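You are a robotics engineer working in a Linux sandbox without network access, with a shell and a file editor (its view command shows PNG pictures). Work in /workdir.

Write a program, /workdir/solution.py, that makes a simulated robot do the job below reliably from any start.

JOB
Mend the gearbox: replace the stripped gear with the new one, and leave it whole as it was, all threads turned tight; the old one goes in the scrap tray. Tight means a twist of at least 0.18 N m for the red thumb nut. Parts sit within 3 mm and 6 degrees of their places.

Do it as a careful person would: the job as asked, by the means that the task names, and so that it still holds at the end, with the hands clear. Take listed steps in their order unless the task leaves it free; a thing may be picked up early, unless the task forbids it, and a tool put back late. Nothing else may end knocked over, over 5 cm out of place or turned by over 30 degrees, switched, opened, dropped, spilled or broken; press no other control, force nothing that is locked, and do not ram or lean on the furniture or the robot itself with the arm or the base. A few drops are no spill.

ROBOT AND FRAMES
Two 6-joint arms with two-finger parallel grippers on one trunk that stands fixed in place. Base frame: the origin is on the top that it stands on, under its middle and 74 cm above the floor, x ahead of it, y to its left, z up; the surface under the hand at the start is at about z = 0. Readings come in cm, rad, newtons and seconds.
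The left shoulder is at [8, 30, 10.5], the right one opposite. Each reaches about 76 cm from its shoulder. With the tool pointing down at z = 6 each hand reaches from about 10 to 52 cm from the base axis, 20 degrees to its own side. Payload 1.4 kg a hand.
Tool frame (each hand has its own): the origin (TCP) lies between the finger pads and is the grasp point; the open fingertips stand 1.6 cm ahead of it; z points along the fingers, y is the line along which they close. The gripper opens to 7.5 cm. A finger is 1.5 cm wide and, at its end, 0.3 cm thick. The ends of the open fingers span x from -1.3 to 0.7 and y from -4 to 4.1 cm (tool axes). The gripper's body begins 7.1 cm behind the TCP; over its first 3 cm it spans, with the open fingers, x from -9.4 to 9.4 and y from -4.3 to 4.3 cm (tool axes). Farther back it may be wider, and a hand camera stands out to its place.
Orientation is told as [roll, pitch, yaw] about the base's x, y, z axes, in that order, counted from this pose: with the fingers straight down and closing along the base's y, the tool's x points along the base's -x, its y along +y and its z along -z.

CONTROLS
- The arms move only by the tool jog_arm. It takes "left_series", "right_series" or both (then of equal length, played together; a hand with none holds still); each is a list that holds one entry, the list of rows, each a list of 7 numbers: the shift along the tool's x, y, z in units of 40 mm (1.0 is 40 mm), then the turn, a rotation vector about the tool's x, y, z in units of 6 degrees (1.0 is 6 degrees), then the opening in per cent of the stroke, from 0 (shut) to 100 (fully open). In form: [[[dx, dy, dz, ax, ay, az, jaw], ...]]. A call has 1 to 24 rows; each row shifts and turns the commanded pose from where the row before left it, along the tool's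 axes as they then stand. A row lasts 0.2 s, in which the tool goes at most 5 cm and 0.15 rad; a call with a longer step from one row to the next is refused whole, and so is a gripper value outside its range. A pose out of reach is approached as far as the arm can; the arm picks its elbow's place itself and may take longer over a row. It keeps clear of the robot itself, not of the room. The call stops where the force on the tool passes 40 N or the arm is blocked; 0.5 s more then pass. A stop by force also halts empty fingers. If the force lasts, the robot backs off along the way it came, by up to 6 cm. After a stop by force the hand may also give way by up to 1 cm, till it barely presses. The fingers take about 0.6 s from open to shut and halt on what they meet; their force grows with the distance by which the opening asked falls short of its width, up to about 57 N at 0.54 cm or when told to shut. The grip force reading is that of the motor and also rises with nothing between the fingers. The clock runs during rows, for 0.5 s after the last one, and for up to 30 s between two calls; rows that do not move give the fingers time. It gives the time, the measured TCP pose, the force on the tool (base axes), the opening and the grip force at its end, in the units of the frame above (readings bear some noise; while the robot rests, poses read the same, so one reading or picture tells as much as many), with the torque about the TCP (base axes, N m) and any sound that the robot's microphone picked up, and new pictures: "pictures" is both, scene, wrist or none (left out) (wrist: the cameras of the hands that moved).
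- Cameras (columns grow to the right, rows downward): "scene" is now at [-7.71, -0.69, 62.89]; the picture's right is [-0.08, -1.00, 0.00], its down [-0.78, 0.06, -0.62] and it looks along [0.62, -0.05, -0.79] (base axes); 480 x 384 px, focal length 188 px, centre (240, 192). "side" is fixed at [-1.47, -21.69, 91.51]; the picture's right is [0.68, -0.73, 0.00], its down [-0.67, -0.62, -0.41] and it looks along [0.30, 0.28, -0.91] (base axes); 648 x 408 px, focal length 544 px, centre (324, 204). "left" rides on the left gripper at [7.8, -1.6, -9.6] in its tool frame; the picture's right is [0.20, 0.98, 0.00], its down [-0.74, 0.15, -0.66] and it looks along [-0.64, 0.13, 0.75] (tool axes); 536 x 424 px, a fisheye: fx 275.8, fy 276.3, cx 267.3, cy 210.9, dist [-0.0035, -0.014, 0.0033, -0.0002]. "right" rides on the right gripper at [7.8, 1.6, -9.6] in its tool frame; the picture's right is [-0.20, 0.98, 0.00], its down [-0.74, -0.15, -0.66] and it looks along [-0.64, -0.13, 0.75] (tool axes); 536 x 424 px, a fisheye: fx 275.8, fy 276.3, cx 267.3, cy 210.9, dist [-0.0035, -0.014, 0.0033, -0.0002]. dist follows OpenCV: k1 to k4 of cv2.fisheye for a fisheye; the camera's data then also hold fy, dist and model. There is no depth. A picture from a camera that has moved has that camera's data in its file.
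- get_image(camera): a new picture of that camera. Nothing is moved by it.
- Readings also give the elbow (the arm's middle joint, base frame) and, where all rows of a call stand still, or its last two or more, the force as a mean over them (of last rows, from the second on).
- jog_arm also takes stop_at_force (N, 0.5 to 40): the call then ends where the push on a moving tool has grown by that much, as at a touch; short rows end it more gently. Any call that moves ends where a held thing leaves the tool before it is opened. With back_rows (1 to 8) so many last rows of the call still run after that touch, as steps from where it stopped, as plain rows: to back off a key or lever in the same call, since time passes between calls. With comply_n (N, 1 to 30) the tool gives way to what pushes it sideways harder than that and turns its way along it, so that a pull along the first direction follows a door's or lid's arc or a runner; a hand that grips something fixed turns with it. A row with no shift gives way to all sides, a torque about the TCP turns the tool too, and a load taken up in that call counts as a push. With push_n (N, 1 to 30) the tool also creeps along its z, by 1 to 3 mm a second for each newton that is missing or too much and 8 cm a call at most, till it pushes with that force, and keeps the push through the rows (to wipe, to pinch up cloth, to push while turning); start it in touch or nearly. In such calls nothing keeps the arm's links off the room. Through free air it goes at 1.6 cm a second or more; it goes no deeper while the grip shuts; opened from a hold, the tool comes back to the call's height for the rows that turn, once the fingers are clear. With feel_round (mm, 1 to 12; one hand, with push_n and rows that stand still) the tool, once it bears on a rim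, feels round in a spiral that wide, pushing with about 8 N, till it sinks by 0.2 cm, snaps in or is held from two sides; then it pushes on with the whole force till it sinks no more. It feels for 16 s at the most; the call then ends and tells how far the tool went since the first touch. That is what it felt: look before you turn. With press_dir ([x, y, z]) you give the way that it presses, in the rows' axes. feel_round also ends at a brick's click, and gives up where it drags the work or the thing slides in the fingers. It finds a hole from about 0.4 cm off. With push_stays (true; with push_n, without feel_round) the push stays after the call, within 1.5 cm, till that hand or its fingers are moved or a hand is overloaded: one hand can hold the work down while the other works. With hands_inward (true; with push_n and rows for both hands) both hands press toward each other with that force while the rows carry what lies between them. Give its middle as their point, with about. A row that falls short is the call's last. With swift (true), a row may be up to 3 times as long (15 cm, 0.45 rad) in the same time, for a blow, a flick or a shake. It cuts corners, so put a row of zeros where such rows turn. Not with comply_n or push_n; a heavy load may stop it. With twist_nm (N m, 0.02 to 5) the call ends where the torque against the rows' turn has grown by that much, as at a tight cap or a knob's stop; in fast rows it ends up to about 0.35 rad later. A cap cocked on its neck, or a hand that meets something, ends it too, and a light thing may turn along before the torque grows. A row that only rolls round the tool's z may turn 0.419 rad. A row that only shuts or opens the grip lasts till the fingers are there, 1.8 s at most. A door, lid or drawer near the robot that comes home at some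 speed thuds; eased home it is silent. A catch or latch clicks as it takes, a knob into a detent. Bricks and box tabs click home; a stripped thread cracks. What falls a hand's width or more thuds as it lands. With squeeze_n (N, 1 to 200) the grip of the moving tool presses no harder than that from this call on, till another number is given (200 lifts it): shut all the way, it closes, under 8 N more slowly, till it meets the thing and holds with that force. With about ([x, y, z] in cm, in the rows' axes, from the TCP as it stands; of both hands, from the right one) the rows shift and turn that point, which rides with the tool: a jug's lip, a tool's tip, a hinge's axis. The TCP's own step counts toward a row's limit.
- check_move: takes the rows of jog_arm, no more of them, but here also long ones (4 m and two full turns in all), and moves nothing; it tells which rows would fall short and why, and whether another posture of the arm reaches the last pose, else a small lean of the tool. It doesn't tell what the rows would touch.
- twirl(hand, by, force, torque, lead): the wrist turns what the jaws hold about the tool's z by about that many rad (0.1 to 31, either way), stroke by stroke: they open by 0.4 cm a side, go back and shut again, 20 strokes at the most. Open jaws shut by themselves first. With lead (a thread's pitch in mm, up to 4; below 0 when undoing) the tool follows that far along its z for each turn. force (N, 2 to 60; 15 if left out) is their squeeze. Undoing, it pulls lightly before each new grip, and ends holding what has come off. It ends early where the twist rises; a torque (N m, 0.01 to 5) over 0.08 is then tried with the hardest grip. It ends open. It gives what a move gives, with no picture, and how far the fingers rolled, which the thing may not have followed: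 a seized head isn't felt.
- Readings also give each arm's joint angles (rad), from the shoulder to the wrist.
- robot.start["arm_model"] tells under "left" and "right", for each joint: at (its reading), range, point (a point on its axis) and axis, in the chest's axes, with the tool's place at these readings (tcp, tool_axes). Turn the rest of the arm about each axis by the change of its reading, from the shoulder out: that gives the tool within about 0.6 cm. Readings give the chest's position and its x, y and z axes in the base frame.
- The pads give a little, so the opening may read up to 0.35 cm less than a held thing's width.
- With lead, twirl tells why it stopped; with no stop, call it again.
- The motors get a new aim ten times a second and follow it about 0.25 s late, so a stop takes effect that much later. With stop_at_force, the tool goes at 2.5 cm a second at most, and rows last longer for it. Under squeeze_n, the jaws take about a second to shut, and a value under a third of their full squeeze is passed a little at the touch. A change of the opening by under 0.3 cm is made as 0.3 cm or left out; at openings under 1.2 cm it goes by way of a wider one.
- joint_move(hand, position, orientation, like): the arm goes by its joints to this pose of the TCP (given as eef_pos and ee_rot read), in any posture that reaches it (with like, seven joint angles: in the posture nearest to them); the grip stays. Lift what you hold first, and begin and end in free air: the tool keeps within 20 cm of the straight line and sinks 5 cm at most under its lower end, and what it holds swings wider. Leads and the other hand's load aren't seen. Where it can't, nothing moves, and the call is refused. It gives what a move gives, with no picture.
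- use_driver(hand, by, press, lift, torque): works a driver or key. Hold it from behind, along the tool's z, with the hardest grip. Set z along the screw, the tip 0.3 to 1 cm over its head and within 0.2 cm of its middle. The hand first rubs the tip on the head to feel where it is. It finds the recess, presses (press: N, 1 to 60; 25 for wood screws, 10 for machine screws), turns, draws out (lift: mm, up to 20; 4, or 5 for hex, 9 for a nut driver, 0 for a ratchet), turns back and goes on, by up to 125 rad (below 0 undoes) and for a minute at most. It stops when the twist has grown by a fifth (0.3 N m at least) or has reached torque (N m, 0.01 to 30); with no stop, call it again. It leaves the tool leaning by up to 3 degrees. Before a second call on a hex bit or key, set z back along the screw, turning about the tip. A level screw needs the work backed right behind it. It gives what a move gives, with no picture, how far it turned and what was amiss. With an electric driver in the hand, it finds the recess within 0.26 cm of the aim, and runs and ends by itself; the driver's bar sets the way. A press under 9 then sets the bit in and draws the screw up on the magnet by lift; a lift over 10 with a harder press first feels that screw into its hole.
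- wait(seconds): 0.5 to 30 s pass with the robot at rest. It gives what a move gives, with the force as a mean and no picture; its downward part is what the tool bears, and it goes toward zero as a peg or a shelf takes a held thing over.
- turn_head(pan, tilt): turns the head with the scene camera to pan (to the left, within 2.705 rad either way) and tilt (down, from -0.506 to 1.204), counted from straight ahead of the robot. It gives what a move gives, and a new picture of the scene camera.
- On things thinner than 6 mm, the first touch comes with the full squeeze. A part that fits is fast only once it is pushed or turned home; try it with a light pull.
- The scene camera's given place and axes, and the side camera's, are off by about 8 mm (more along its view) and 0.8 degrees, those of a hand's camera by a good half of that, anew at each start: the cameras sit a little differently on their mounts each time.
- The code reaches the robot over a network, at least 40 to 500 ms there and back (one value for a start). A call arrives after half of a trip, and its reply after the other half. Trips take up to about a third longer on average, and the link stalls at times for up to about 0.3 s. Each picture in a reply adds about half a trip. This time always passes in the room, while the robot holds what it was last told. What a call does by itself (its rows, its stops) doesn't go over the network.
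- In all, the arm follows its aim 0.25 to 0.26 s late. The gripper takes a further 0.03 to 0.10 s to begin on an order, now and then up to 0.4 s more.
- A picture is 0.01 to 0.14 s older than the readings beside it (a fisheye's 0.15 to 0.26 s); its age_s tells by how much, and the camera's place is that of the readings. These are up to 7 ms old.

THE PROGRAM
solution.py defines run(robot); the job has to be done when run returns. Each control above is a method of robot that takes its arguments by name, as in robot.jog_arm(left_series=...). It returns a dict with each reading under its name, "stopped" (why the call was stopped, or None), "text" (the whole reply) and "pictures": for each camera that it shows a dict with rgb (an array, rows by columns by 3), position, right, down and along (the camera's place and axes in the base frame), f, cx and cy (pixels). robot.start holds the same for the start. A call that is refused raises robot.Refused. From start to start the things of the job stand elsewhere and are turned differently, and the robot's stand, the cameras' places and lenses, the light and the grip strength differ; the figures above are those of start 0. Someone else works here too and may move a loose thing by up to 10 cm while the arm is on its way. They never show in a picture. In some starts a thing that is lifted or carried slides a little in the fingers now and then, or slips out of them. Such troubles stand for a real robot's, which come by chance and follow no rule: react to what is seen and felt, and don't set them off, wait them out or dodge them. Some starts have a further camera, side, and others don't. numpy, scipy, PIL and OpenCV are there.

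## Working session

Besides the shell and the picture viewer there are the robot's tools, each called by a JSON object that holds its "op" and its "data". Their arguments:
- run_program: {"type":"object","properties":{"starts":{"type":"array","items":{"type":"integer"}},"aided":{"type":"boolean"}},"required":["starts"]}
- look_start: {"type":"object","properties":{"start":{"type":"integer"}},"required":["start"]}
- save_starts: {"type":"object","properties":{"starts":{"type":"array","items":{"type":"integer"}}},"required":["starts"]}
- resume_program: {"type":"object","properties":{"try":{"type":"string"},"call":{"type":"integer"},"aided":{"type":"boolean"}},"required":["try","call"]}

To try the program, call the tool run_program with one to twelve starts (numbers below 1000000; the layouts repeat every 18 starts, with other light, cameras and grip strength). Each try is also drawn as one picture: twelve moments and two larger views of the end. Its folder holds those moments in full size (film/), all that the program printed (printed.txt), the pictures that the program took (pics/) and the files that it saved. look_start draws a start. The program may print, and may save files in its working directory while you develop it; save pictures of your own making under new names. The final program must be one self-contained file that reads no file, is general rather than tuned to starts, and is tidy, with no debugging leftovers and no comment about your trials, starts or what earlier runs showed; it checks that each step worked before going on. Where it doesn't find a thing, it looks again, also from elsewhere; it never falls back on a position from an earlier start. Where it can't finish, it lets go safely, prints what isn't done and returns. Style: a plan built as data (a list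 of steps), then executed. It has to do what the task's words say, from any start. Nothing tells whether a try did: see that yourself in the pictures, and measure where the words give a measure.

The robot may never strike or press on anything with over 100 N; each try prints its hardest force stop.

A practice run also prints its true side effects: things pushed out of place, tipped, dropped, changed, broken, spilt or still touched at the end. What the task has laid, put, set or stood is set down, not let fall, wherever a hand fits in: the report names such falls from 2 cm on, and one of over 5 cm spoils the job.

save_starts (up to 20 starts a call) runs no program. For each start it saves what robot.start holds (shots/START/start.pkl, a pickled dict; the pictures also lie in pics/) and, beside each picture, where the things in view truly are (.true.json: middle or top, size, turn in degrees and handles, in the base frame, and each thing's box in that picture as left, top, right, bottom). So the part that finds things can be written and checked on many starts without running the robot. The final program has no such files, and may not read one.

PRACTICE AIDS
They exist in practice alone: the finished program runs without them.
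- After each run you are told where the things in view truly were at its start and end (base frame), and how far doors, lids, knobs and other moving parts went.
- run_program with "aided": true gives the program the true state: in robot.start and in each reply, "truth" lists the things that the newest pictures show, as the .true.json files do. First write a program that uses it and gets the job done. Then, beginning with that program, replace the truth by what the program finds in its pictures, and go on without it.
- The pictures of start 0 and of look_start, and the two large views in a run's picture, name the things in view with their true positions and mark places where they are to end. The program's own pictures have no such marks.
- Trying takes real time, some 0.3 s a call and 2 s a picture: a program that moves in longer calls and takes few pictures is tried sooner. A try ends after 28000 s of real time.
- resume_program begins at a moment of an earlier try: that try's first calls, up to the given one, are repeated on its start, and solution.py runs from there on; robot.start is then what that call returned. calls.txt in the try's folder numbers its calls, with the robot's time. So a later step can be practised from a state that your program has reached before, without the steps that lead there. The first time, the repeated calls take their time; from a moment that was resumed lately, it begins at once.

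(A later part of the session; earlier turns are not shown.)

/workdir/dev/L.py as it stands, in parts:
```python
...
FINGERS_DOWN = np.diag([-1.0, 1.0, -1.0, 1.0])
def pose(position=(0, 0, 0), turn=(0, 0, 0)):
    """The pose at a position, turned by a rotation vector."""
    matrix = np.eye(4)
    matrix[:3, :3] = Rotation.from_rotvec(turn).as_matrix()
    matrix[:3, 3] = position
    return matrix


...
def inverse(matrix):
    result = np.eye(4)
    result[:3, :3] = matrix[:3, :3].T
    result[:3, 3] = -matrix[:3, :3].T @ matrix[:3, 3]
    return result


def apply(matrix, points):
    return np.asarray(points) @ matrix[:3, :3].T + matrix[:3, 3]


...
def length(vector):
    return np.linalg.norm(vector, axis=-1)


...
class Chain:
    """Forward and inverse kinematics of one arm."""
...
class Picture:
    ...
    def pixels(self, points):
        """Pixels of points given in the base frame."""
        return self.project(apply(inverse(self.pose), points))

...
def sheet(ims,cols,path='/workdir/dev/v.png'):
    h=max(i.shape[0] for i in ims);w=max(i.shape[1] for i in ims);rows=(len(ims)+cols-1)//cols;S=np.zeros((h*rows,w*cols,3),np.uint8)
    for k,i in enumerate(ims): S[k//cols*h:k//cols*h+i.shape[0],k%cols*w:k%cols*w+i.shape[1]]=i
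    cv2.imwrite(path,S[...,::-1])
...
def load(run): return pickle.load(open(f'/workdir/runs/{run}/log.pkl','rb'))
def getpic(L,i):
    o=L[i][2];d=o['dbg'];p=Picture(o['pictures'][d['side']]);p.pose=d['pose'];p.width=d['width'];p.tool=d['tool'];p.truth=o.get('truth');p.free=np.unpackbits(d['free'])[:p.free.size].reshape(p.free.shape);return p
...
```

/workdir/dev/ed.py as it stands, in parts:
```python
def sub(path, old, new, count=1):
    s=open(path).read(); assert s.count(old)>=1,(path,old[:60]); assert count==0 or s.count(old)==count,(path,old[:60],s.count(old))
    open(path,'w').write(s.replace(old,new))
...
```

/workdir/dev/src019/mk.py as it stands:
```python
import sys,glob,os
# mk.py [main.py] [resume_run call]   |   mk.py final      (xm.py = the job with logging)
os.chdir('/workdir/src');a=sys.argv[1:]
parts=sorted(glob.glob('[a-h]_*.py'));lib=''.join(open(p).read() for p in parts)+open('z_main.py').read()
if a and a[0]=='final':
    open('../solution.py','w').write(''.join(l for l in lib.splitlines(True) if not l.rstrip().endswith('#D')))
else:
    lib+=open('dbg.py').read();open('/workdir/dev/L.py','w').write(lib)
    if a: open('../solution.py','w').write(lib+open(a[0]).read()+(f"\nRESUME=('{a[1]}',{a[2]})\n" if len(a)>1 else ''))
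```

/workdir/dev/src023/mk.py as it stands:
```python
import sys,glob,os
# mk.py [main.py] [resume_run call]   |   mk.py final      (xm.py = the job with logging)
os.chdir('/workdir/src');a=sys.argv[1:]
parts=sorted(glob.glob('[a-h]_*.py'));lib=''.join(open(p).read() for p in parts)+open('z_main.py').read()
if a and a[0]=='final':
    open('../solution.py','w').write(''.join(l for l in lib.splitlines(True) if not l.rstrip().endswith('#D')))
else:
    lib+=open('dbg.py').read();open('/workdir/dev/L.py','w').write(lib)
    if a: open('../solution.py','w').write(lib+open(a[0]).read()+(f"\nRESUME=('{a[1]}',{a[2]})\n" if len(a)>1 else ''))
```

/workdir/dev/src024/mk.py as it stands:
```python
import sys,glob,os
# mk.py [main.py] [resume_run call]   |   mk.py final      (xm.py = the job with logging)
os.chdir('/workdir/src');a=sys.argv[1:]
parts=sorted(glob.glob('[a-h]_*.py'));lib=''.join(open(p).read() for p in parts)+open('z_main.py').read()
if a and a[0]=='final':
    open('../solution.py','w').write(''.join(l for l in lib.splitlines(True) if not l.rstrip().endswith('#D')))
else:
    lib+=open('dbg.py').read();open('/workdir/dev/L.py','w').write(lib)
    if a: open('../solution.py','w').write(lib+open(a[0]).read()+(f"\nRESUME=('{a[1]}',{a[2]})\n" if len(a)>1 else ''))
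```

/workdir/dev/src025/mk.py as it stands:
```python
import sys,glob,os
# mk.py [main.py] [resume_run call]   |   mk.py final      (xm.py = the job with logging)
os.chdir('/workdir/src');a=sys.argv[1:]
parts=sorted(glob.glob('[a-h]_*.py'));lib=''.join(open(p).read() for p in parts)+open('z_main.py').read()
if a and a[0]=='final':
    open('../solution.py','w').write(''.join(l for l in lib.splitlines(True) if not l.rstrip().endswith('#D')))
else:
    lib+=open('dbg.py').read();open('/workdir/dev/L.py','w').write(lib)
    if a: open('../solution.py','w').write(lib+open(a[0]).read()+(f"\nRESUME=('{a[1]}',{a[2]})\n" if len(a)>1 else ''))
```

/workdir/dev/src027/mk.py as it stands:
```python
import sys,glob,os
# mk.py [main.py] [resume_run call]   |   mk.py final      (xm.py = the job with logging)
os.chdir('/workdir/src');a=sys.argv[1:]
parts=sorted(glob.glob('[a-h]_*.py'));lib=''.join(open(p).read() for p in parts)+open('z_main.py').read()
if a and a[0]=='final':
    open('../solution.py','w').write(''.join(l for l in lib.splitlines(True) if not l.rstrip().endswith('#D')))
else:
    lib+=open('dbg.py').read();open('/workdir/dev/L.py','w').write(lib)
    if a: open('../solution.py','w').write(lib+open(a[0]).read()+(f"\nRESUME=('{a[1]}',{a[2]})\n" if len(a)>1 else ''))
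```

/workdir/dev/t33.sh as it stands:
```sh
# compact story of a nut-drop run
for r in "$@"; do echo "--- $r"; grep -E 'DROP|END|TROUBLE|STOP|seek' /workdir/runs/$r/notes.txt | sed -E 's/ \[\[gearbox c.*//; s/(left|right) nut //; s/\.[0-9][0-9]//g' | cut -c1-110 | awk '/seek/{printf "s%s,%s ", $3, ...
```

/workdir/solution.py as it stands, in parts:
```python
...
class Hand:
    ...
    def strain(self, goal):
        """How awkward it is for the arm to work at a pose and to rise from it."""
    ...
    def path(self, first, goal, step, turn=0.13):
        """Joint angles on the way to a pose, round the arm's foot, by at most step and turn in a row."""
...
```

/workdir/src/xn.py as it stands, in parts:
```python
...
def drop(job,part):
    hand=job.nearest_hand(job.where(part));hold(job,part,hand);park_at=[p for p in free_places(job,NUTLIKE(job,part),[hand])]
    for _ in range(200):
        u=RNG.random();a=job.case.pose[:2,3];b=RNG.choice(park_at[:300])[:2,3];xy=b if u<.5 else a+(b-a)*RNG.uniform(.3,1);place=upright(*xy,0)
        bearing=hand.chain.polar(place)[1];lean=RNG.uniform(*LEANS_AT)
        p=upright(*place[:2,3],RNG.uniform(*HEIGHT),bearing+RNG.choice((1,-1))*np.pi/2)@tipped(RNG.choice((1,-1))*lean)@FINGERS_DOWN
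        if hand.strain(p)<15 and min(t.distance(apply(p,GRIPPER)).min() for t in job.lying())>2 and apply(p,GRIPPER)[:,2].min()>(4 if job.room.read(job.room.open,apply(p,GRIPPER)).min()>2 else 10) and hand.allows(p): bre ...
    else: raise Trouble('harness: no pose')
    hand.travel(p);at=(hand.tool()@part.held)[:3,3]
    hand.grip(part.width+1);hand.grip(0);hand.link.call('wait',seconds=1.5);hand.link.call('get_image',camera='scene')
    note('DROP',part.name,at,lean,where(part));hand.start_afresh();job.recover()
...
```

{"op": "run_program", "data": {"starts": [12,8,3,14], "aided": true}}

```text
start 12: the program crashed; ended at 258 s after 123 calls; force stops 0; side effects: gear nut0 is still touched; picture: runs/030_start12/film.png
truly, at the start (base frame, cm): gearbox case middle [33.3, -1.0, 3.2], turned -74.0 degrees; small gear middle [32.0, 3.6, 3.9], turned -74.0 degrees; large gear middle [34.4, -4.6, 3.9], turned -74.0 degrees; new gear middle [23.5, -23.5, 1.6], turned -72.0 degrees; gearbox cover middle [33.3, -1.0, 6.4], turned -74.0 degrees; red thumb nut middle [31.0, 7.0, 6.4], turned -74.0 degrees; red thumb nut middle [35.7, -9.1, 6.4], turned -74.0 degrees; stripped gear middle [33.1, 0.2, 3.9], turned -65.0 degrees; scrap tray top [31.6, 21.2, 0.4], turned -105.0 degrees; scrap tray middle [31.6, 21.2, 1.6], turned -105.0 degrees; blue spares tray middle [28.5, -28.7, 0.5], turned -80.0 degrees; green plug middle [26.0, 43.2, 0.7], turned 180.0 degrees; gearbox leaflet middle [56.3, -13.7, 13.3], turned -91.0 degrees; blue plug middle [20.7, 43.4, 0.7], turned -180.0 degrees; yellow plug middle [15.5, 43.2, 0.7], turned 180.0 degrees; shirt basket middle [34.0, -63.2, 4.0], turned 180.0 degrees
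truly, at the end (base frame, cm): gearbox case middle [33.3, -1.0, 3.2], turned -74.0 degrees; small gear middle [32.0, 3.6, 3.9], turned -74.0 degrees; large gear middle [34.4, -4.5, 3.9], turned -74.0 degrees; new gear middle [23.5, -23.5, 1.6], turned -72.0 degrees; gearbox cover middle [33.3, -1.0, 6.4], turned -74.0 degrees; red thumb nut middle [25.7, 4.8, 10.9], turned -63.0 degrees; red thumb nut middle [35.7, -9.0, 6.4], turned -74.0 degrees; stripped gear middle [33.2, 0.2, 3.9], turned -65.0 degrees; scrap tray top [31.6, 21.2, 0.4], turned -105.0 degrees; blue spares tray middle [28.5, -28.7, 0.5], turned -80.0 degrees; scrap tray middle [31.6, 21.2, 1.6], turned -105.0 degrees; gearbox leaflet middle [56.3, -13.7, 13.3], turned -91.0 degrees; teal club t-shirt middle [33.1, -64.2, 3.9], its own corners (two of the hem, then the upper outer ends) [[41.2, -64.7, 0.6], [33.6, -66.5, 0.5], [31.5, -54.4, 0.5], [39.2, -71.5, 0.7]], the middle of its top edge [23.9, -58.9, 0.6], 17% lying open; shirt basket middle [34.0, -63.2, 4.0], turned 180.0 degrees; blue plug middle [20.7, 43.4, 0.7], turned -180.0 degrees; yellow plug middle [15.5, 43.2, 0.7], turned 180.0 degrees
Traceback (most recent call last):
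  File "solution.py", line 1969, in run
    if not carry_out(job,Step('drop',drop,[name])): break
           ~~~~~~~~~^^^^^^^^^^^^^^^^^^^^^^^^^^^^^^
  File "solution.py", line 1844, in carry_out
    step.action(job, *map(job.named, step.names))
    ~~~~~~~~~~~^^^^^^^^^^^^^^^^^^^^^^^^^^^^^^^^^^
  File "solution.py", line 1959, in drop
    hand.grip(part.width+1);hand.grip(0);hand.link.call('wait',seconds=1.5);hand.link.call('get_image',camera='scene')
              ^^^^^^^^^^
AttributeError: 'Thing' object has no attribute 'width'

start 8: the program crashed; ended at 313 s after 130 calls; force stops 0; side effects: gear nut0 is still touched; gearbox leaflet is still touched; picture: runs/030_start8/film.png
truly, at the start (base frame, cm): gearbox case middle [33.3, -4.0, 3.2], turned -82.0 degrees; small gear middle [32.7, 0.8, 3.9], turned -82.0 degrees; large gear middle [33.8, -7.6, 3.9], turned -82.0 degrees; new gear middle [23.6, -28.9, 1.6], turned -86.0 degrees; gearbox cover middle [33.3, -4.0, 6.4], turned -82.0 degrees; red thumb nut middle [32.2, 4.3, 6.4], turned -82.0 degrees; red thumb nut middle [34.4, -12.3, 6.4], turned -82.0 degrees; stripped gear middle [33.3, -2.8, 3.9], turned -74.0 degrees; scrap tray top [27.9, 17.8, 0.4], turned -96.0 degrees; blue spares tray middle [27.1, -35.2, 0.5], turned -94.0 degrees; scrap tray middle [27.9, 17.8, 1.6], turned -96.0 degrees; green plug middle [26.0, 43.2, 0.7], turned 180.0 degrees; blue plug middle [20.7, 43.4, 0.7], turned -180.0 degrees; gearbox leaflet middle [53.2, -3.9, 13.3], turned -89.0 degrees; shirt basket middle [34.0, -63.2, 4.0], turned 180.0 degrees; teal club t-shirt middle [33.1, -64.2, 3.9], its own corners (two of the hem, then the upper outer ends) [[41.2, -64.7, 0.6], [33.6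, -66.5, 0.5], [31.5, -54.4, 0.5], [39.2, -71.5, 0.7]], the middle of its top edge [23.9, -58.9, 0.6], 17% lying open
truly, at the end (base frame, cm): gearbox case middle [33.3, -4.0, 3.2], turned -83.0 degrees; small gear middle [32.7, 0.8, 3.9], turned -83.0 degrees; large gear middle [33.8, -7.6, 3.9], turned -83.0 degrees; new gear middle [23.6, -28.9, 1.6], turned -86.0 degrees; gearbox cover middle [33.3, -4.0, 6.4], turned -83.0 degrees; red thumb nut middle [40.3, 34.5, 10.2], turned -178.0 degrees; red thumb nut middle [34.4, -12.3, 6.4], turned -83.0 degrees; stripped gear middle [33.3, -2.8, 3.9], turned -75.0 degrees; scrap tray top [27.9, 17.8, 0.4], turned -96.0 degrees; blue spares tray middle [27.1, -35.2, 0.5], turned -94.0 degrees; green plug middle [26.0, 43.2, 0.7], turned 180.0 degrees; scrap tray middle [27.9, 17.8, 1.6], turned -96.0 degrees; blue plug middle [20.7, 43.4, 0.7], turned -180.0 degrees; yellow plug middle [15.5, 43.2, 0.7], turned 180.0 degrees; teal club t-shirt middle [33.1, -64.2, 3.9], its own corners (two of the hem, then the upper outer ends) [[41.2, -64.7, 0.6], [33.6, -66.5, 0.5], [31.5, -54.4, 0.5], [39.2, -71.5, 0.7]], the middle of its top edge [23.9, -58.9, 0.6], 17% lying open; shirt basket middle [34.0, -63.2, 4.0], turned 180.0 degrees
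Traceback (most recent call last):
  File "solution.py", line 1969, in run
    if not carry_out(job,Step('drop',drop,[name])): break
           ~~~~~~~~~^^^^^^^^^^^^^^^^^^^^^^^^^^^^^^
  File "solution.py", line 1844, in carry_out
    step.action(job, *map(job.named, step.names))
    ~~~~~~~~~~~^^^^^^^^^^^^^^^^^^^^^^^^^^^^^^^^^^
  File "solution.py", line 1959, in drop
    hand.grip(part.width+1);hand.grip(0);hand.link.call('wait',seconds=1.5);hand.link.call('get_image',camera='scene')
              ^^^^^^^^^^
AttributeError: 'Thing' object has no attribute 'width'

start 3: the program crashed; ended at 265 s after 128 calls; force stops 0; side effects: gear nut0 is still touched; picture: runs/030_start3/film.png
truly, at the start (base frame, cm): gearbox case middle [25.1, -2.9, 3.2], turned -86.0 degrees; small gear middle [24.7, 1.9, 3.9], turned -86.0 degrees; large gear middle [25.3, -6.6, 3.9], turned -86.0 degrees; new gear middle [18.7, -24.2, 1.6], turned -80.0 degrees; gearbox cover middle [25.1, -2.9, 6.4], turned -86.0 degrees; red thumb nut middle [24.5, 5.5, 6.4], turned -86.0 degrees; red thumb nut middle [25.6, -11.3, 6.4], turned -86.0 degrees; stripped gear middle [25.1, -1.7, 3.9], turned -78.0 degrees; scrap tray top [21.7, 20.6, 0.4], turned -97.0 degrees; blue spares tray middle [22.9, -30.1, 0.5], turned -88.0 degrees; gearbox leaflet middle [47.9, -8.7, 13.3], turned -85.0 degrees; scrap tray middle [21.7, 20.6, 1.6], turned -97.0 degrees; green plug middle [21.0, 43.2, 0.7], turned 180.0 degrees; yellow plug middle [10.5, 43.2, 0.7], turned 180.0 degrees; shirt basket middle [29.0, -63.2, 4.0], turned 180.0 degrees; teal club t-shirt middle [28.1, -64.2, 3.9], its own corners (two of the hem, then the upper outer ends) [[36.2, -64.7, 0.6], [28.6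, -66.5, 0.5], [26.5, -54.4, 0.5], [34.2, -71.5, 0.7]], the middle of its top edge [18.9, -58.9, 0.6], 17% lying open
truly, at the end (base frame, cm): gearbox case middle [25.2, -2.8, 3.2], turned -87.0 degrees; small gear middle [24.9, 2.0, 3.9], turned -87.0 degrees; large gear middle [25.4, -6.5, 3.9], turned -87.0 degrees; new gear middle [18.7, -24.2, 1.6], turned -80.0 degrees; gearbox cover middle [25.2, -2.8, 6.4], turned -87.0 degrees; red thumb nut middle [38.2, 23.5, 9.0], turned 46.0 degrees; red thumb nut middle [25.7, -11.2, 6.4], turned -87.0 degrees; stripped gear middle [25.2, -1.6, 3.9], turned -79.0 degrees; scrap tray top [21.7, 20.6, 0.4], turned -97.0 degrees; blue spares tray middle [22.9, -30.1, 0.5], turned -88.0 degrees; scrap tray middle [21.7, 20.6, 1.6], turned -97.0 degrees; gearbox leaflet middle [47.9, -8.7, 13.3], turned -85.0 degrees; yellow plug middle [10.5, 43.2, 0.7], turned 180.0 degrees; shirt basket middle [29.0, -63.2, 4.0], turned 180.0 degrees; teal club t-shirt middle [28.1, -64.2, 3.9], its own corners (two of the hem, then the upper outer ends) [[36.2, -64.7, 0.6], [28.6, -66.5, 0.5], [26.5, -54.4, 0.5], [34.2, -71.5, 0.7]], the middle of its top edge [18.9, -58.9, 0.6], 17% lying open
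Traceback (most recent call last):
  File "solution.py", line 1969, in run
    if not carry_out(job,Step('drop',drop,[name])): break
           ~~~~~~~~~^^^^^^^^^^^^^^^^^^^^^^^^^^^^^^
  File "solution.py", line 1844, in carry_out
    step.action(job, *map(job.named, step.names))
    ~~~~~~~~~~~^^^^^^^^^^^^^^^^^^^^^^^^^^^^^^^^^^
  File "solution.py", line 1959, in drop
    hand.grip(part.width+1);hand.grip(0);hand.link.call('wait',seconds=1.5);hand.link.call('get_image',camera='scene')
              ^^^^^^^^^^
AttributeError: 'Thing' object has no attribute 'width'

start 14: the program crashed; ended at 269 s after 131 calls; force stops 0; side effects: gear nut0 is still touched; picture: runs/030_start14/film.png
truly, at the start (base frame, cm): gearbox case middle [21.9, -6.7, 3.2], turned -95.0 degrees; small gear middle [22.3, -1.9, 3.9], turned -95.0 degrees; large gear middle [21.6, -10.4, 3.9], turned -95.0 degrees; new gear middle [25.3, -27.5, 1.6], turned -78.0 degrees; gearbox cover middle [21.9, -6.7, 6.4], turned -95.0 degrees; red thumb nut middle [22.6, 1.7, 6.4], turned -95.0 degrees; red thumb nut middle [21.2, -15.1, 6.4], turned -95.0 degrees; stripped gear middle [22.1, -5.6, 3.9], turned -86.0 degrees; scrap tray top [26.9, 19.5, 0.4], turned -78.0 degrees; blue spares tray middle [29.7, -33.2, 0.5], turned -86.0 degrees; scrap tray middle [26.9, 19.5, 1.6], turned -78.0 degrees; green plug middle [26.0, 43.2, 0.7], turned 180.0 degrees; gearbox leaflet middle [54.6, -10.1, 13.3], turned -84.0 degrees; blue plug middle [20.7, 43.4, 0.7], turned -180.0 degrees; shirt basket middle [34.0, -63.2, 4.0], turned 180.0 degrees; teal club t-shirt middle [33.1, -64.2, 3.9], its own corners (two of the hem, then the upper outer ends) [[41.2, -64.7, 0.6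], [33.6, -66.5, 0.5], [31.5, -54.4, 0.5], [39.2, -71.5, 0.7]], the middle of its top edge [23.9, -58.9, 0.6], 17% lying open
truly, at the end (base frame, cm): gearbox case middle [21.9, -6.7, 3.2], turned -95.0 degrees; small gear middle [22.3, -1.9, 3.9], turned -95.0 degrees; large gear middle [21.6, -10.4, 3.9], turned -95.0 degrees; new gear middle [25.3, -27.5, 1.6], turned -78.0 degrees; gearbox cover middle [21.9, -6.7, 6.4], turned -95.0 degrees; red thumb nut middle [30.2, 13.0, 9.8], turned 132.0 degrees; red thumb nut middle [21.2, -15.1, 6.4], turned -95.0 degrees; stripped gear middle [22.2, -5.6, 3.9], turned -87.0 degrees; scrap tray top [26.9, 19.5, 0.4], turned -78.0 degrees; scrap tray middle [26.9, 19.5, 1.6], turned -78.0 degrees; blue spares tray middle [29.7, -33.2, 0.5], turned -86.0 degrees; gearbox leaflet middle [54.6, -10.1, 13.3], turned -84.0 degrees; shirt basket middle [34.0, -63.2, 4.0], turned 180.0 degrees; teal club t-shirt middle [33.1, -64.2, 3.9], its own corners (two of the hem, then the upper outer ends) [[41.2, -64.7, 0.6], [33.6, -66.5, 0.5], [31.5, -54.4, 0.5], [39.2, -71.5, 0.7]], the middle of its top edge [23.9, -58.9, 0.6], 17% lying open
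Traceback (most recent call last):
  File "solution.py", line 1969, in run
    if not carry_out(job,Step('drop',drop,[name])): break
           ~~~~~~~~~^^^^^^^^^^^^^^^^^^^^^^^^^^^^^^
  File "solution.py", line 1844, in carry_out
    step.action(job, *map(job.named, step.names))
    ~~~~~~~~~~~^^^^^^^^^^^^^^^^^^^^^^^^^^^^^^^^^^
  File "solution.py", line 1959, in drop
    hand.grip(part.width+1);hand.grip(0);hand.link.call('wait',seconds=1.5);hand.link.call('get_image',camera='scene')
              ^^^^^^^^^^
AttributeError: 'Thing' object has no attribute 'width'
```

```bash
cd /workdir && sed -i 's/part.width+1/part.kind.width+1/' src/xn.py src/xf.py && ls runs/030_start8/film | tail -4 && python3 - <<'E'
import cv2,glob
fs=sorted(glob.glob('/workdir/runs/030_start8/film/*'))
print(fs[-3:]);im=cv2.imread('/workdir/runs/030_start8/film.png');print(im.shape)
h=im.shape[0];cv2.imwrite('/workdir/dev/v.png',im[int(h*.55):])
E
```

```text
08_177s.png
09_223s.png
10_267s.png
11_313s.png
['/workdir/runs/030_start8/film/09_223s.png', '/workdir/runs/030_start8/film/10_267s.png', '/workdir/runs/030_start8/film/11_313s.png']
(1000, 1280, 3)
```

View /workdir/dev/v.png

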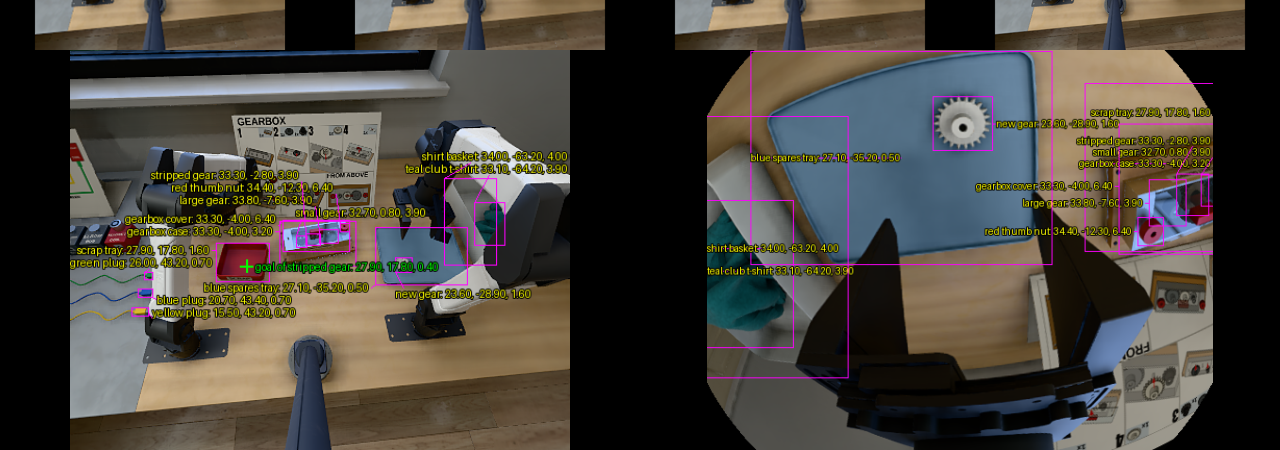

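```bash
cd /workdir/dev && python3 - <<'E'
from L import *
s=pickle.load(open('../shots/8/start.pkl','rb'));c=Chain(s,'left')
print(apply(inverse(c.home),c.points).round(1));print((c.axes@c.home[:3,:3]).round(2))
L=load('030_start8');o=[l[2] for l in L if 'left_eef_pos' in l[2]][-1];print(o['left_eef_pos'],o['left_ee_rot'],o['left_force'],o['left_elbow'])
T=pose(o['left_eef_pos'],Rotation.from_euler('xyz',o['left_ee_rot']).as_rotvec())@FINGERS_DOWN;print(apply(T,apply(inverse(c.home),c.points)[4:]).round(1))
import json,glob
for f in glob.glob('../shots/8/pics/*scene*.true.json'):
    for t in json.load(open(f)) if isinstance(json.load(open(f)),list) else json.load(open(f))['things']:
        if 'leaflet' in t['name']: print(t)
E
```

```text
[[ 33.6   0.5   5.2]
 [ 31.7   0.5   1.1]
 [ 20.8   0.2 -22.9]
 [ -4.4  -0.  -24. ]
 [ -8.4  -0.  -16.6]
 [ -4.4   0.  -13.1]]
[[-0.02  0.01  1.  ]
 [-0.01  1.   -0.01]
 [-0.01  1.   -0.01]
 [-0.01  1.   -0.01]
 [-1.   -0.01 -0.  ]
 [-0.   -0.   -1.  ]]
[38.89, 33.98, 9.44] [0.384, 0.986, -1.054] [-1.7, -0.1, 1.0] [23.41, 23.89, 31.22]
[[42.1 15.7 11. ]
 [40.8 20.6 12.5]]
{'name': 'gearbox leaflet', 'centre': [53.2, -3.9, 13.3], 'size': [42.0, 19.3, 26.5], 'yaw': -89.0, 'tilt': 0, 'foot_top_z': [0.0, 26.5], 'box': [155, 60, 300, 167]}
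```

```bash
cd /workdir && python3 - <<'E'
import sys; sys.path.insert(0,'dev')
from ed import *
sub('src/xn.py','if hand.strain(p)<15 and','if apply(p,[-4.4,0,-24])[0]<36 and hand.strain(p)<15 and')
E
python3 src/mk.py xn.py && python3 -c "import solution" && python3 -m pyflakes solution.py 2>/dev/null | head; grep -n "\.width" src/xn.py src/[e-g]_*.py | grep -v "kind.width\|NUT.width"
```

```text
(no output)
```

{"op": "run_program", "data": {"starts": [12,8], "aided": true}}

```text
start 12: the program ran to its end; ended at 525 s after 285 calls; force stops 2, the hardest at 41 N; side effects: none; picture: runs/031_start12/film.png
truly, at the start (base frame, cm): gearbox case middle [33.3, -1.0, 3.2], turned -74.0 degrees; small gear middle [32.0, 3.6, 3.9], turned -74.0 degrees; large gear middle [34.4, -4.6, 3.9], turned -74.0 degrees; new gear middle [23.5, -23.5, 1.6], turned -72.0 degrees; gearbox cover middle [33.3, -1.0, 6.4], turned -74.0 degrees; red thumb nut middle [31.0, 7.0, 6.4], turned -74.0 degrees; red thumb nut middle [35.7, -9.1, 6.4], turned -74.0 degrees; stripped gear middle [33.1, 0.2, 3.9], turned -65.0 degrees; scrap tray top [31.6, 21.2, 0.4], turned -105.0 degrees; scrap tray middle [31.6, 21.2, 1.6], turned -105.0 degrees; blue spares tray middle [28.5, -28.7, 0.5], turned -80.0 degrees; green plug middle [26.0, 43.2, 0.7], turned 180.0 degrees; gearbox leaflet middle [56.3, -13.7, 13.3], turned -91.0 degrees; blue plug middle [20.7, 43.4, 0.7], turned -180.0 degrees; yellow plug middle [15.5, 43.2, 0.7], turned 180.0 degrees; shirt basket middle [34.0, -63.2, 4.0], turned 180.0 degrees
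truly, at the end (base frame, cm): gearbox case middle [33.4, -0.9, 3.2], turned -74.0 degrees; small gear middle [32.0, 3.7, 3.9], turned -74.0 degrees; large gear middle [34.4, -4.5, 3.9], turned -74.0 degrees; new gear middle [23.5, -23.5, 1.6], turned -72.0 degrees; gearbox cover middle [33.4, -0.9, 6.4], turned -74.0 degrees; red thumb nut middle [27.6, -6.3, 0.7], turned 117.0 degrees; red thumb nut middle [35.7, -9.0, 6.4], turned -74.0 degrees; stripped gear middle [33.2, 0.2, 3.9], turned -65.0 degrees; scrap tray top [31.6, 21.2, 0.4], turned -105.0 degrees; blue spares tray middle [28.5, -28.7, 0.5], turned -80.0 degrees; scrap tray middle [31.6, 21.2, 1.6], turned -105.0 degrees; green plug middle [26.0, 43.2, 0.7], turned 180.0 degrees; blue plug middle [20.7, 43.4, 0.7], turned -180.0 degrees; yellow plug middle [15.5, 43.2, 0.7], turned 180.0 degrees; gearbox leaflet middle [56.3, -13.7, 13.3], turned -91.0 degrees; shirt basket middle [34.0, -63.2, 4.0], turned 180.0 degrees
Attempt 1 to recover failed: the right hand cannot get to [25.7 -6.5  0.5].
Attempt 2 to recover failed: the fingers do not get down beside the left nut.
Attempt 3 to recover failed: the right hand was stopped in row 2 (right hand): the force on the tool passed its limit at 41 N (the readings are from after the stop); the commanded pose is now the measured one.
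Attempt 4 to recover failed: the right hand cannot get to [26.3 -6.3 -0.5].
Attempt 5 to recover failed: the right hand cannot get to [26.3 -6.2 -0.5].
Attempt 6 to recover failed: the right hand cannot get to [26.3 -6.2 -0.9].
Attempt 7 to recover failed: the fingers do not get down beside the left nut.
Attempt 8 to recover failed: the right hand was stopped in row 6 (right hand): the force on the tool passed its limit at 41 N (the readings are from after the stop); the commanded pose is now the measured one.

start 8: the program ran to its end; ended at 1395 s after 670 calls; force stops 0; side effects: none; picture: runs/031_start8/film.png
truly, at the start (base frame, cm): gearbox case middle [33.3, -4.0, 3.2], turned -82.0 degrees; small gear middle [32.7, 0.8, 3.9], turned -82.0 degrees; large gear middle [33.8, -7.6, 3.9], turned -82.0 degrees; new gear middle [23.6, -28.9, 1.6], turned -86.0 degrees; gearbox cover middle [33.3, -4.0, 6.4], turned -82.0 degrees; red thumb nut middle [32.2, 4.3, 6.4], turned -82.0 degrees; red thumb nut middle [34.4, -12.3, 6.4], turned -82.0 degrees; stripped gear middle [33.3, -2.8, 3.9], turned -74.0 degrees; scrap tray top [27.9, 17.8, 0.4], turned -96.0 degrees; blue spares tray middle [27.1, -35.2, 0.5], turned -94.0 degrees; scrap tray middle [27.9, 17.8, 1.6], turned -96.0 degrees; green plug middle [26.0, 43.2, 0.7], turned 180.0 degrees; blue plug middle [20.7, 43.4, 0.7], turned -180.0 degrees; gearbox leaflet middle [53.2, -3.9, 13.3], turned -89.0 degrees; shirt basket middle [34.0, -63.2, 4.0], turned 180.0 degrees; teal club t-shirt middle [33.1, -64.2, 3.9], its own corners (two of the hem, then the upper outer ends) [[41.2, -64.7, 0.6], [33.6, -66.5, 0.5], [31.5, -54.4, 0.5], [39.2, -71.5, 0.7]], the middle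 of its top edge [23.9, -58.9, 0.6], 17% lying open
truly, at the end (base frame, cm): gearbox case middle [33.1, -3.9, 3.2], turned -84.0 degrees; small gear middle [32.6, 0.8, 3.9], turned -84.0 degrees; large gear middle [33.5, -7.6, 3.9], turned -84.0 degrees; new gear middle [23.6, -28.9, 1.6], turned -86.0 degrees; gearbox cover middle [33.1, -3.9, 6.4], turned -84.0 degrees; red thumb nut middle [15.1, 13.9, 0.7], turned 91.0 degrees; red thumb nut middle [26.7, -10.0, 1.3], turned -169.0 degrees; stripped gear middle [33.1, -2.8, 3.9], turned -75.0 degrees; scrap tray top [27.9, 17.8, 0.4], turned -96.0 degrees; blue spares tray middle [27.1, -35.2, 0.5], turned -94.0 degrees; scrap tray middle [27.9, 17.8, 1.6], turned -96.0 degrees; green plug middle [26.0, 43.2, 0.7], turned 180.0 degrees; blue plug middle [20.7, 43.4, 0.7], turned -180.0 degrees; yellow plug middle [15.5, 43.2, 0.7], turned 180.0 degrees; shirt basket middle [34.0, -63.2, 4.0], turned 180.0 degrees; teal club t-shirt middle [33.1, -64.2, 3.9], its own corners (two of the hem, then the upper outer ends) [[41.2, -64.7, 0.6], [33.6, -66.5, 0.5], [31.5, -54.4, 0.5], [39.2, -71.5, 0.7]], the middle of its top edge [23.9, -58.9, 0.6], 17% lying open
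Attempt 1 to recover failed: the left hand cannot get to [ 26.9 -11.   -0.2].
Attempt 2 to recover failed: the fingers do not get down beside the right nut.
Attempt 3 to recover failed: the left hand cannot get to [ 26.2 -10.6   0.5].
Attempt 4 to recover failed: the right hand cannot get to [ 41.6 -14.6  -0.7].
Attempt 5 to recover failed: the right hand cannot get to [ 27.  -11.6  -0. ].
Attempt 6 to recover failed: the right hand cannot get to [29.6 -3.7  7.3].
Attempt 7 to recover failed: the fingers do not get down beside the right nut.
Attempt 8 to recover failed: the fingers do not get down beside the right nut.
```

```bash
cd /workdir; sh dev/t33.sh 031_start12 031_start8 | tail -32; awk -F'[][]' '$2>=135' runs/031_start12/notes.txt | grep -E 'choose|TROU|fit left nut [0-9]+ 0\.(7[4-9]|[89])' | cut -c1-130 | uniq -w 28 | head -50
```

```text
s[26,-6 s[26,-6 
[283] STOP right stopped in row 6 (right hand): the force on the tool passed its limit 
[283] TROUBLE the right hand was stopped in row 6 (right hand): the force on the tool passed its limit at 41 N
[285] END False [[[27 -6 0] 180]]
--- 031_start8
[135] DROP [22 9 9] 1 [[[21 8 0] 0]]
s[22,9 
[166] END True [[[15 13 0] 0]]
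[189] DROP [23 1 10] 0 [[[11 -6 0] 180]]
s[23,1 s[15,5 s[15,5 
[285] END True [[[15 13 0] 0]]
[308] DROP [32 31 9] 0 [[[32 42 0] 180]]
s[32,31 s[14,5 s[15,5 s[15,5 
[439] END True [[[15 13 0] 0]]
[529] DROP [25 1 8] 0 [[[15 13 0] 0] [[26 -10 1] 90]]
s[25,1 
[542] TROUBLE the left hand cannot get to [ 26.9 -11.   -0.2]
s[26,-8 s[15,14 
[566] TROUBLE the fingers do not get down beside the right nut
s[27,-8 s[39,-0 
[581] TROUBLE the left hand cannot get to [ 26.2 -10.6   0.5]
s[26,-11 s[15,14 
[594] TROUBLE the right hand cannot get to [ 41.6 -14.6  -0.7]
s[42,-13 s[15,14 
[614] TROUBLE the right hand cannot get to [ 27.  -11.6  -0. ]
s[26,-9 s[15,14 
[630] TROUBLE the right hand cannot get to [29.6 -3.7  7.3]
s[30,-3 
[645] TROUBLE the fingers do not get down beside the right nut
s[27,-8 s[15,14 
[667] TROUBLE the fingers do not get down beside the right nut
[670] END False [[[15 13 0] 0] [[26 -10 1] 90]]
[138] choose right [22.53 -7.40 12.00] -0.00 0.01 0.76
[141] fit left nut 80 0.78 [34.43 -8.82 5.62 0.68 -2.01 -165.94] e[-1.27 0.18 -0.08] c80/0.78
[141] fit left nut 80 0.80 [34.41 -8.81 5.63 0.34 -1.80 -159.24] e[-1.29 0.19 -0.07] c80/0.80
[141] fit left nut 81 0.86 [34.38 -8.77 5.95 17.20 -5.62 -158.40] e[-1.32 0.23 0.25] c81/0.84
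[141] fit left nut 80 0.80 [34.42 -8.82 5.63 0.48 -1.92 -159.53] e[-1.28 0.18 -0.07] c80/0.80
[141] fit left nut 83 0.86 [34.39 -8.77 5.94 17.23 -5.57 -159.03] e[-1.31 0.23 0.24] c82/0.86
[144] choose right [26.20 -6.00 12.00] -0.00 0.00 0.71
[147] fit left nut 95 0.83 [26.11 -6.22 1.43 176.72 32.25 0.61] e[-1.49 0.08 1.43] tilt180 c95/0.83
[147] fit left nut 98 0.83 [26.02 -6.20 1.64 176.10 32.28 3.75] e[-1.58 0.10 1.64] tilt180 c97/0.82
[149] choose right [25.46 -6.21 1.81] 180.00 15.21 -1.98
[153] fit left nut 90 0.94 [34.28 -8.65 6.00 -0.20 1.31 -159.15] e[-1.42 0.35 0.30] c90/0.94
[153] fit left nut 93 0.81 [33.96 -8.63 7.96 162.40 58.98 19.13] e[-1.74 0.37 2.26] c93/0.81
[153] fit left nut 90 0.94 [34.26 -8.64 6.01 -1.66 2.86 -165.21] e[-1.44 0.36 0.31] c90/0.94
[153] fit left nut 94 0.81 [33.96 -8.63 7.96 162.82 57.77 19.50] e[-1.74 0.37 2.26] c94/0.81
[153] fit left nut 93 0.81 [33.97 -8.64 7.95 169.31 40.35 20.36] e[-1.73 0.36 2.25] c93/0.81
[153] fit left nut 90 0.94 [34.26 -8.64 6.01 -1.78 3.01 -165.30] e[-1.44 0.36 0.31] c90/0.94
[154] choose right [26.07 -6.21 12.00] -0.00 0.00 0.71
[158] fit left nut 99 0.77 [26.30 -6.34 1.29 176.08 32.28 0.93] e[-1.30 -0.04 1.29] tilt180 c99/0.77
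[159] choose right [25.70 -6.34 1.52] -179.97 15.87 -1.99
[163] fit left nut 90 0.95 [34.31 -8.68 5.96 0.18 0.97 -159.06] e[-1.39 0.32 0.26] c90/0.95
[163] fit left nut 91 0.96 [34.30 -8.67 5.96 -0.72 2.21 -155.40] e[-1.40 0.33 0.26] c91/0.96
[163] fit left nut 90 0.95 [34.31 -8.68 5.96 0.10 0.89 -159.25] e[-1.39 0.32 0.26] c90/0.95
[163] fit left nut 89 0.93 [34.29 -8.67 5.96 -1.23 2.20 -158.97] e[-1.41 0.33 0.26] c90/0.95
[163] fit left nut 93 0.81 [33.97 -8.66 7.94 177.41 0.31 22.07] e[-1.73 0.34 2.24] c92/0.80
[163] fit left nut 91 0.94 [34.31 -8.67 5.95 0.16 1.97 -166.65] e[-1.39 0.33 0.25] c91/0.94
[163] fit left nut 92 0.80 [33.97 -8.66 7.94 176.77 6.22 22.02] e[-1.73 0.34 2.24] c93/0.81
[163] fit left nut 91 0.94 [34.31 -8.67 5.95 0.13 2.02 -166.86] e[-1.39 0.33 0.25] c91/0.94
[163] fit left nut 74 0.78 [34.92 -8.83 6.10 -56.23 7.03 162.12] e[-0.78 0.17 0.40] c75/0.76
[163] fit left nut 91 0.94 [34.31 -8.67 5.95 0.29 1.93 -166.38] e[-1.39 0.33 0.25] c91/0.94
[164] choose right [26.31 -6.34 12.00] -0.00 0.00 0.70
[168] fit left nut 103 0.83 [26.25 -6.37 1.32 176.84 32.41 2.66] e[-1.35 -0.07 1.32] tilt180 c103/0.83
[169] choose right [25.66 -6.38 1.54] -179.98 15.72 -1.99
[173] fit left nut 91 0.96 [34.29 -8.68 5.97 1.16 0.37 -159.14] e[-1.41 0.32 0.27] c92/0.96
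[173] fit left nut 92 0.96 [34.29 -8.66 5.97 1.12 2.00 -159.16] e[-1.41 0.34 0.27] c92/0.96
[173] fit left nut 90 0.94 [34.26 -8.64 5.98 -0.90 3.61 -166.63] e[-1.44 0.36 0.28] c90/0.94
[173] TROUBLE the right hand cannot get to [25.7 -6.5  0.5]
[174] choose right [26.20 -6.11 12.00] -0.00 0.00 0.71
[178] fit left nut 102 0.80 [26.27 -6.32 1.34 175.61 30.28 0.95] e[-1.33 -0.02 1.34] tilt180 c102/0.80
[178] fit left nut 83 0.88 [26.03 -6.25 0.16 -7.53 3.85 -159.64] e[-1.57 0.05 0.16] tilt180 c85/0.90
[180] choose right [26.29 -6.33 1.77] -0.00 17.00 0.70
[183] fit left nut 99 0.78 [26.38 -6.31 1.13 177.32 30.56 0.58] e[-1.22 -0.01 1.13] tilt180 c99/0.78
[186] fit left nut 92 0.75 [26.24 -6.24 1.20 175.52 32.51 3.51] e[-1.36 0.06 1.20] tilt180 c88/0.70
[191] TROUBLE the fingers do not get down beside the left nut
[192] choose right [26.30 -6.25 12.00] 60.00 0.14 -0.22
[195] fit left nut 98 0.80 [26.05 -6.27 1.52 -176.51 -32.63 -2.90] e[-1.55 0.03 1.52] tilt180 c97/0.80
[195] fit left nut 96 0.78 [26.04 -6.28 1.55 -176.43 -32.61 -3.14] e[-1.56 0.02 1.55] tilt180 c97/0.80
[197] choose right [26.07 -6.26 1.93] 60.00 17.13 -0.22
[200] fit left nut 92 0.77 [26.17 -6.09 1.28 176.90 32.78 0.74] e[-1.43 0.21 1.28] tilt180 c92/0.77
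[203] fit left nut 96 0.83 [26.01 -6.32 1.13 -176.36 -32.68 -2.49] e[-1.59 -0.02 1.13] tilt180 c96/0.83
[203] fit left nut 94 0.82 [25.99 -6.34 1.16 -176.05 -32.65 -3.45] e[-1.61 -0.04 1.16] tilt180 c94/0.82
```

```bash
cd /workdir/dev && python3 - <<'E'
from L import *
ims=[]
for run,first in (('031_start12',135),('031_start8',530)):
    L=load(run);n=0
    for i,(c,k,o) in enumerate(L):
        if 'dbg' in o and i>first and n<6:
            p=getpic(L,i);T=[t for t in p.truth if 'thumb nut' in t['name'] and t['centre'][2]<3 and t['centre'][1]<0 and 'box' in t]
            if not T: continue
            b=T[0]['box'];c=np.array([b[0]+b[2],b[1]+b[3]])/2
            im=cv2.warpAffine(p.rgb,np.array([[1.6,0,150-c[0]*1.6],[0,1.6,130-c[1]*1.6]]),(300,260),flags=cv2.INTER_CUBIC);cv2.putText(im,f"{i} t{T[0]['tilt']}",(3,14),0,.5,(0,255,0),1);ims.append(im);n+=1
sheet(ims,4)
E
```

```text
Traceback (most recent call last):
  File "<stdin>", line 11, in <module>
  File "/workdir/dev/L.py", line 1905, in sheet
    h=max(i.shape[0] for i in ims);w=max(i.shape[1] for i in ims);rows=(len(ims)+cols-1)//cols;S=np.zeros((h*rows,w*cols,3),np.uint8)
ValueError: max() iterable argument is empty
```

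View /workdir/dev/v.png

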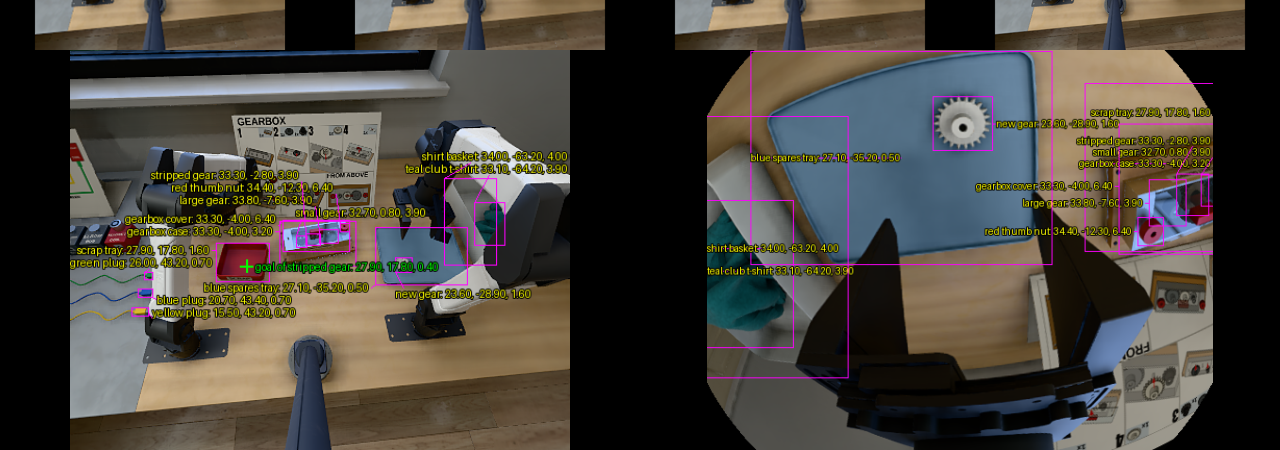

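```bash
cd /workdir/dev && python3 - <<'E'
from L import *
ims=[]
for run,first,at in (('031_start12',144,[26.2,-6.3,.7]),('031_start8',530,[26.7,-9.5,1.3])):
    L=load(run);n=0
    for i,(c,k,o) in enumerate(L):
        if 'dbg' in o and i>first and n<6:
            p=getpic(L,i);c=p.pixels(np.array([at]))[0]
            if not(40<c[0]<500 and 40<c[1]<330) or length(p.pose[:3,3]-at)>30 or (run=='031_start12' and 156<i<176): continue
            im=cv2.warpAffine(p.rgb,np.array([[1.6,0,150-c[0]*1.6],[0,1.6,130-c[1]*1.6]]),(300,260),flags=cv2.INTER_CUBIC);cv2.putText(im,f"{i}",(3,14),0,.5,(0,255,0),1);ims.append(im);n+=1
sheet(ims,4)
E
```

```text
(no output)
```

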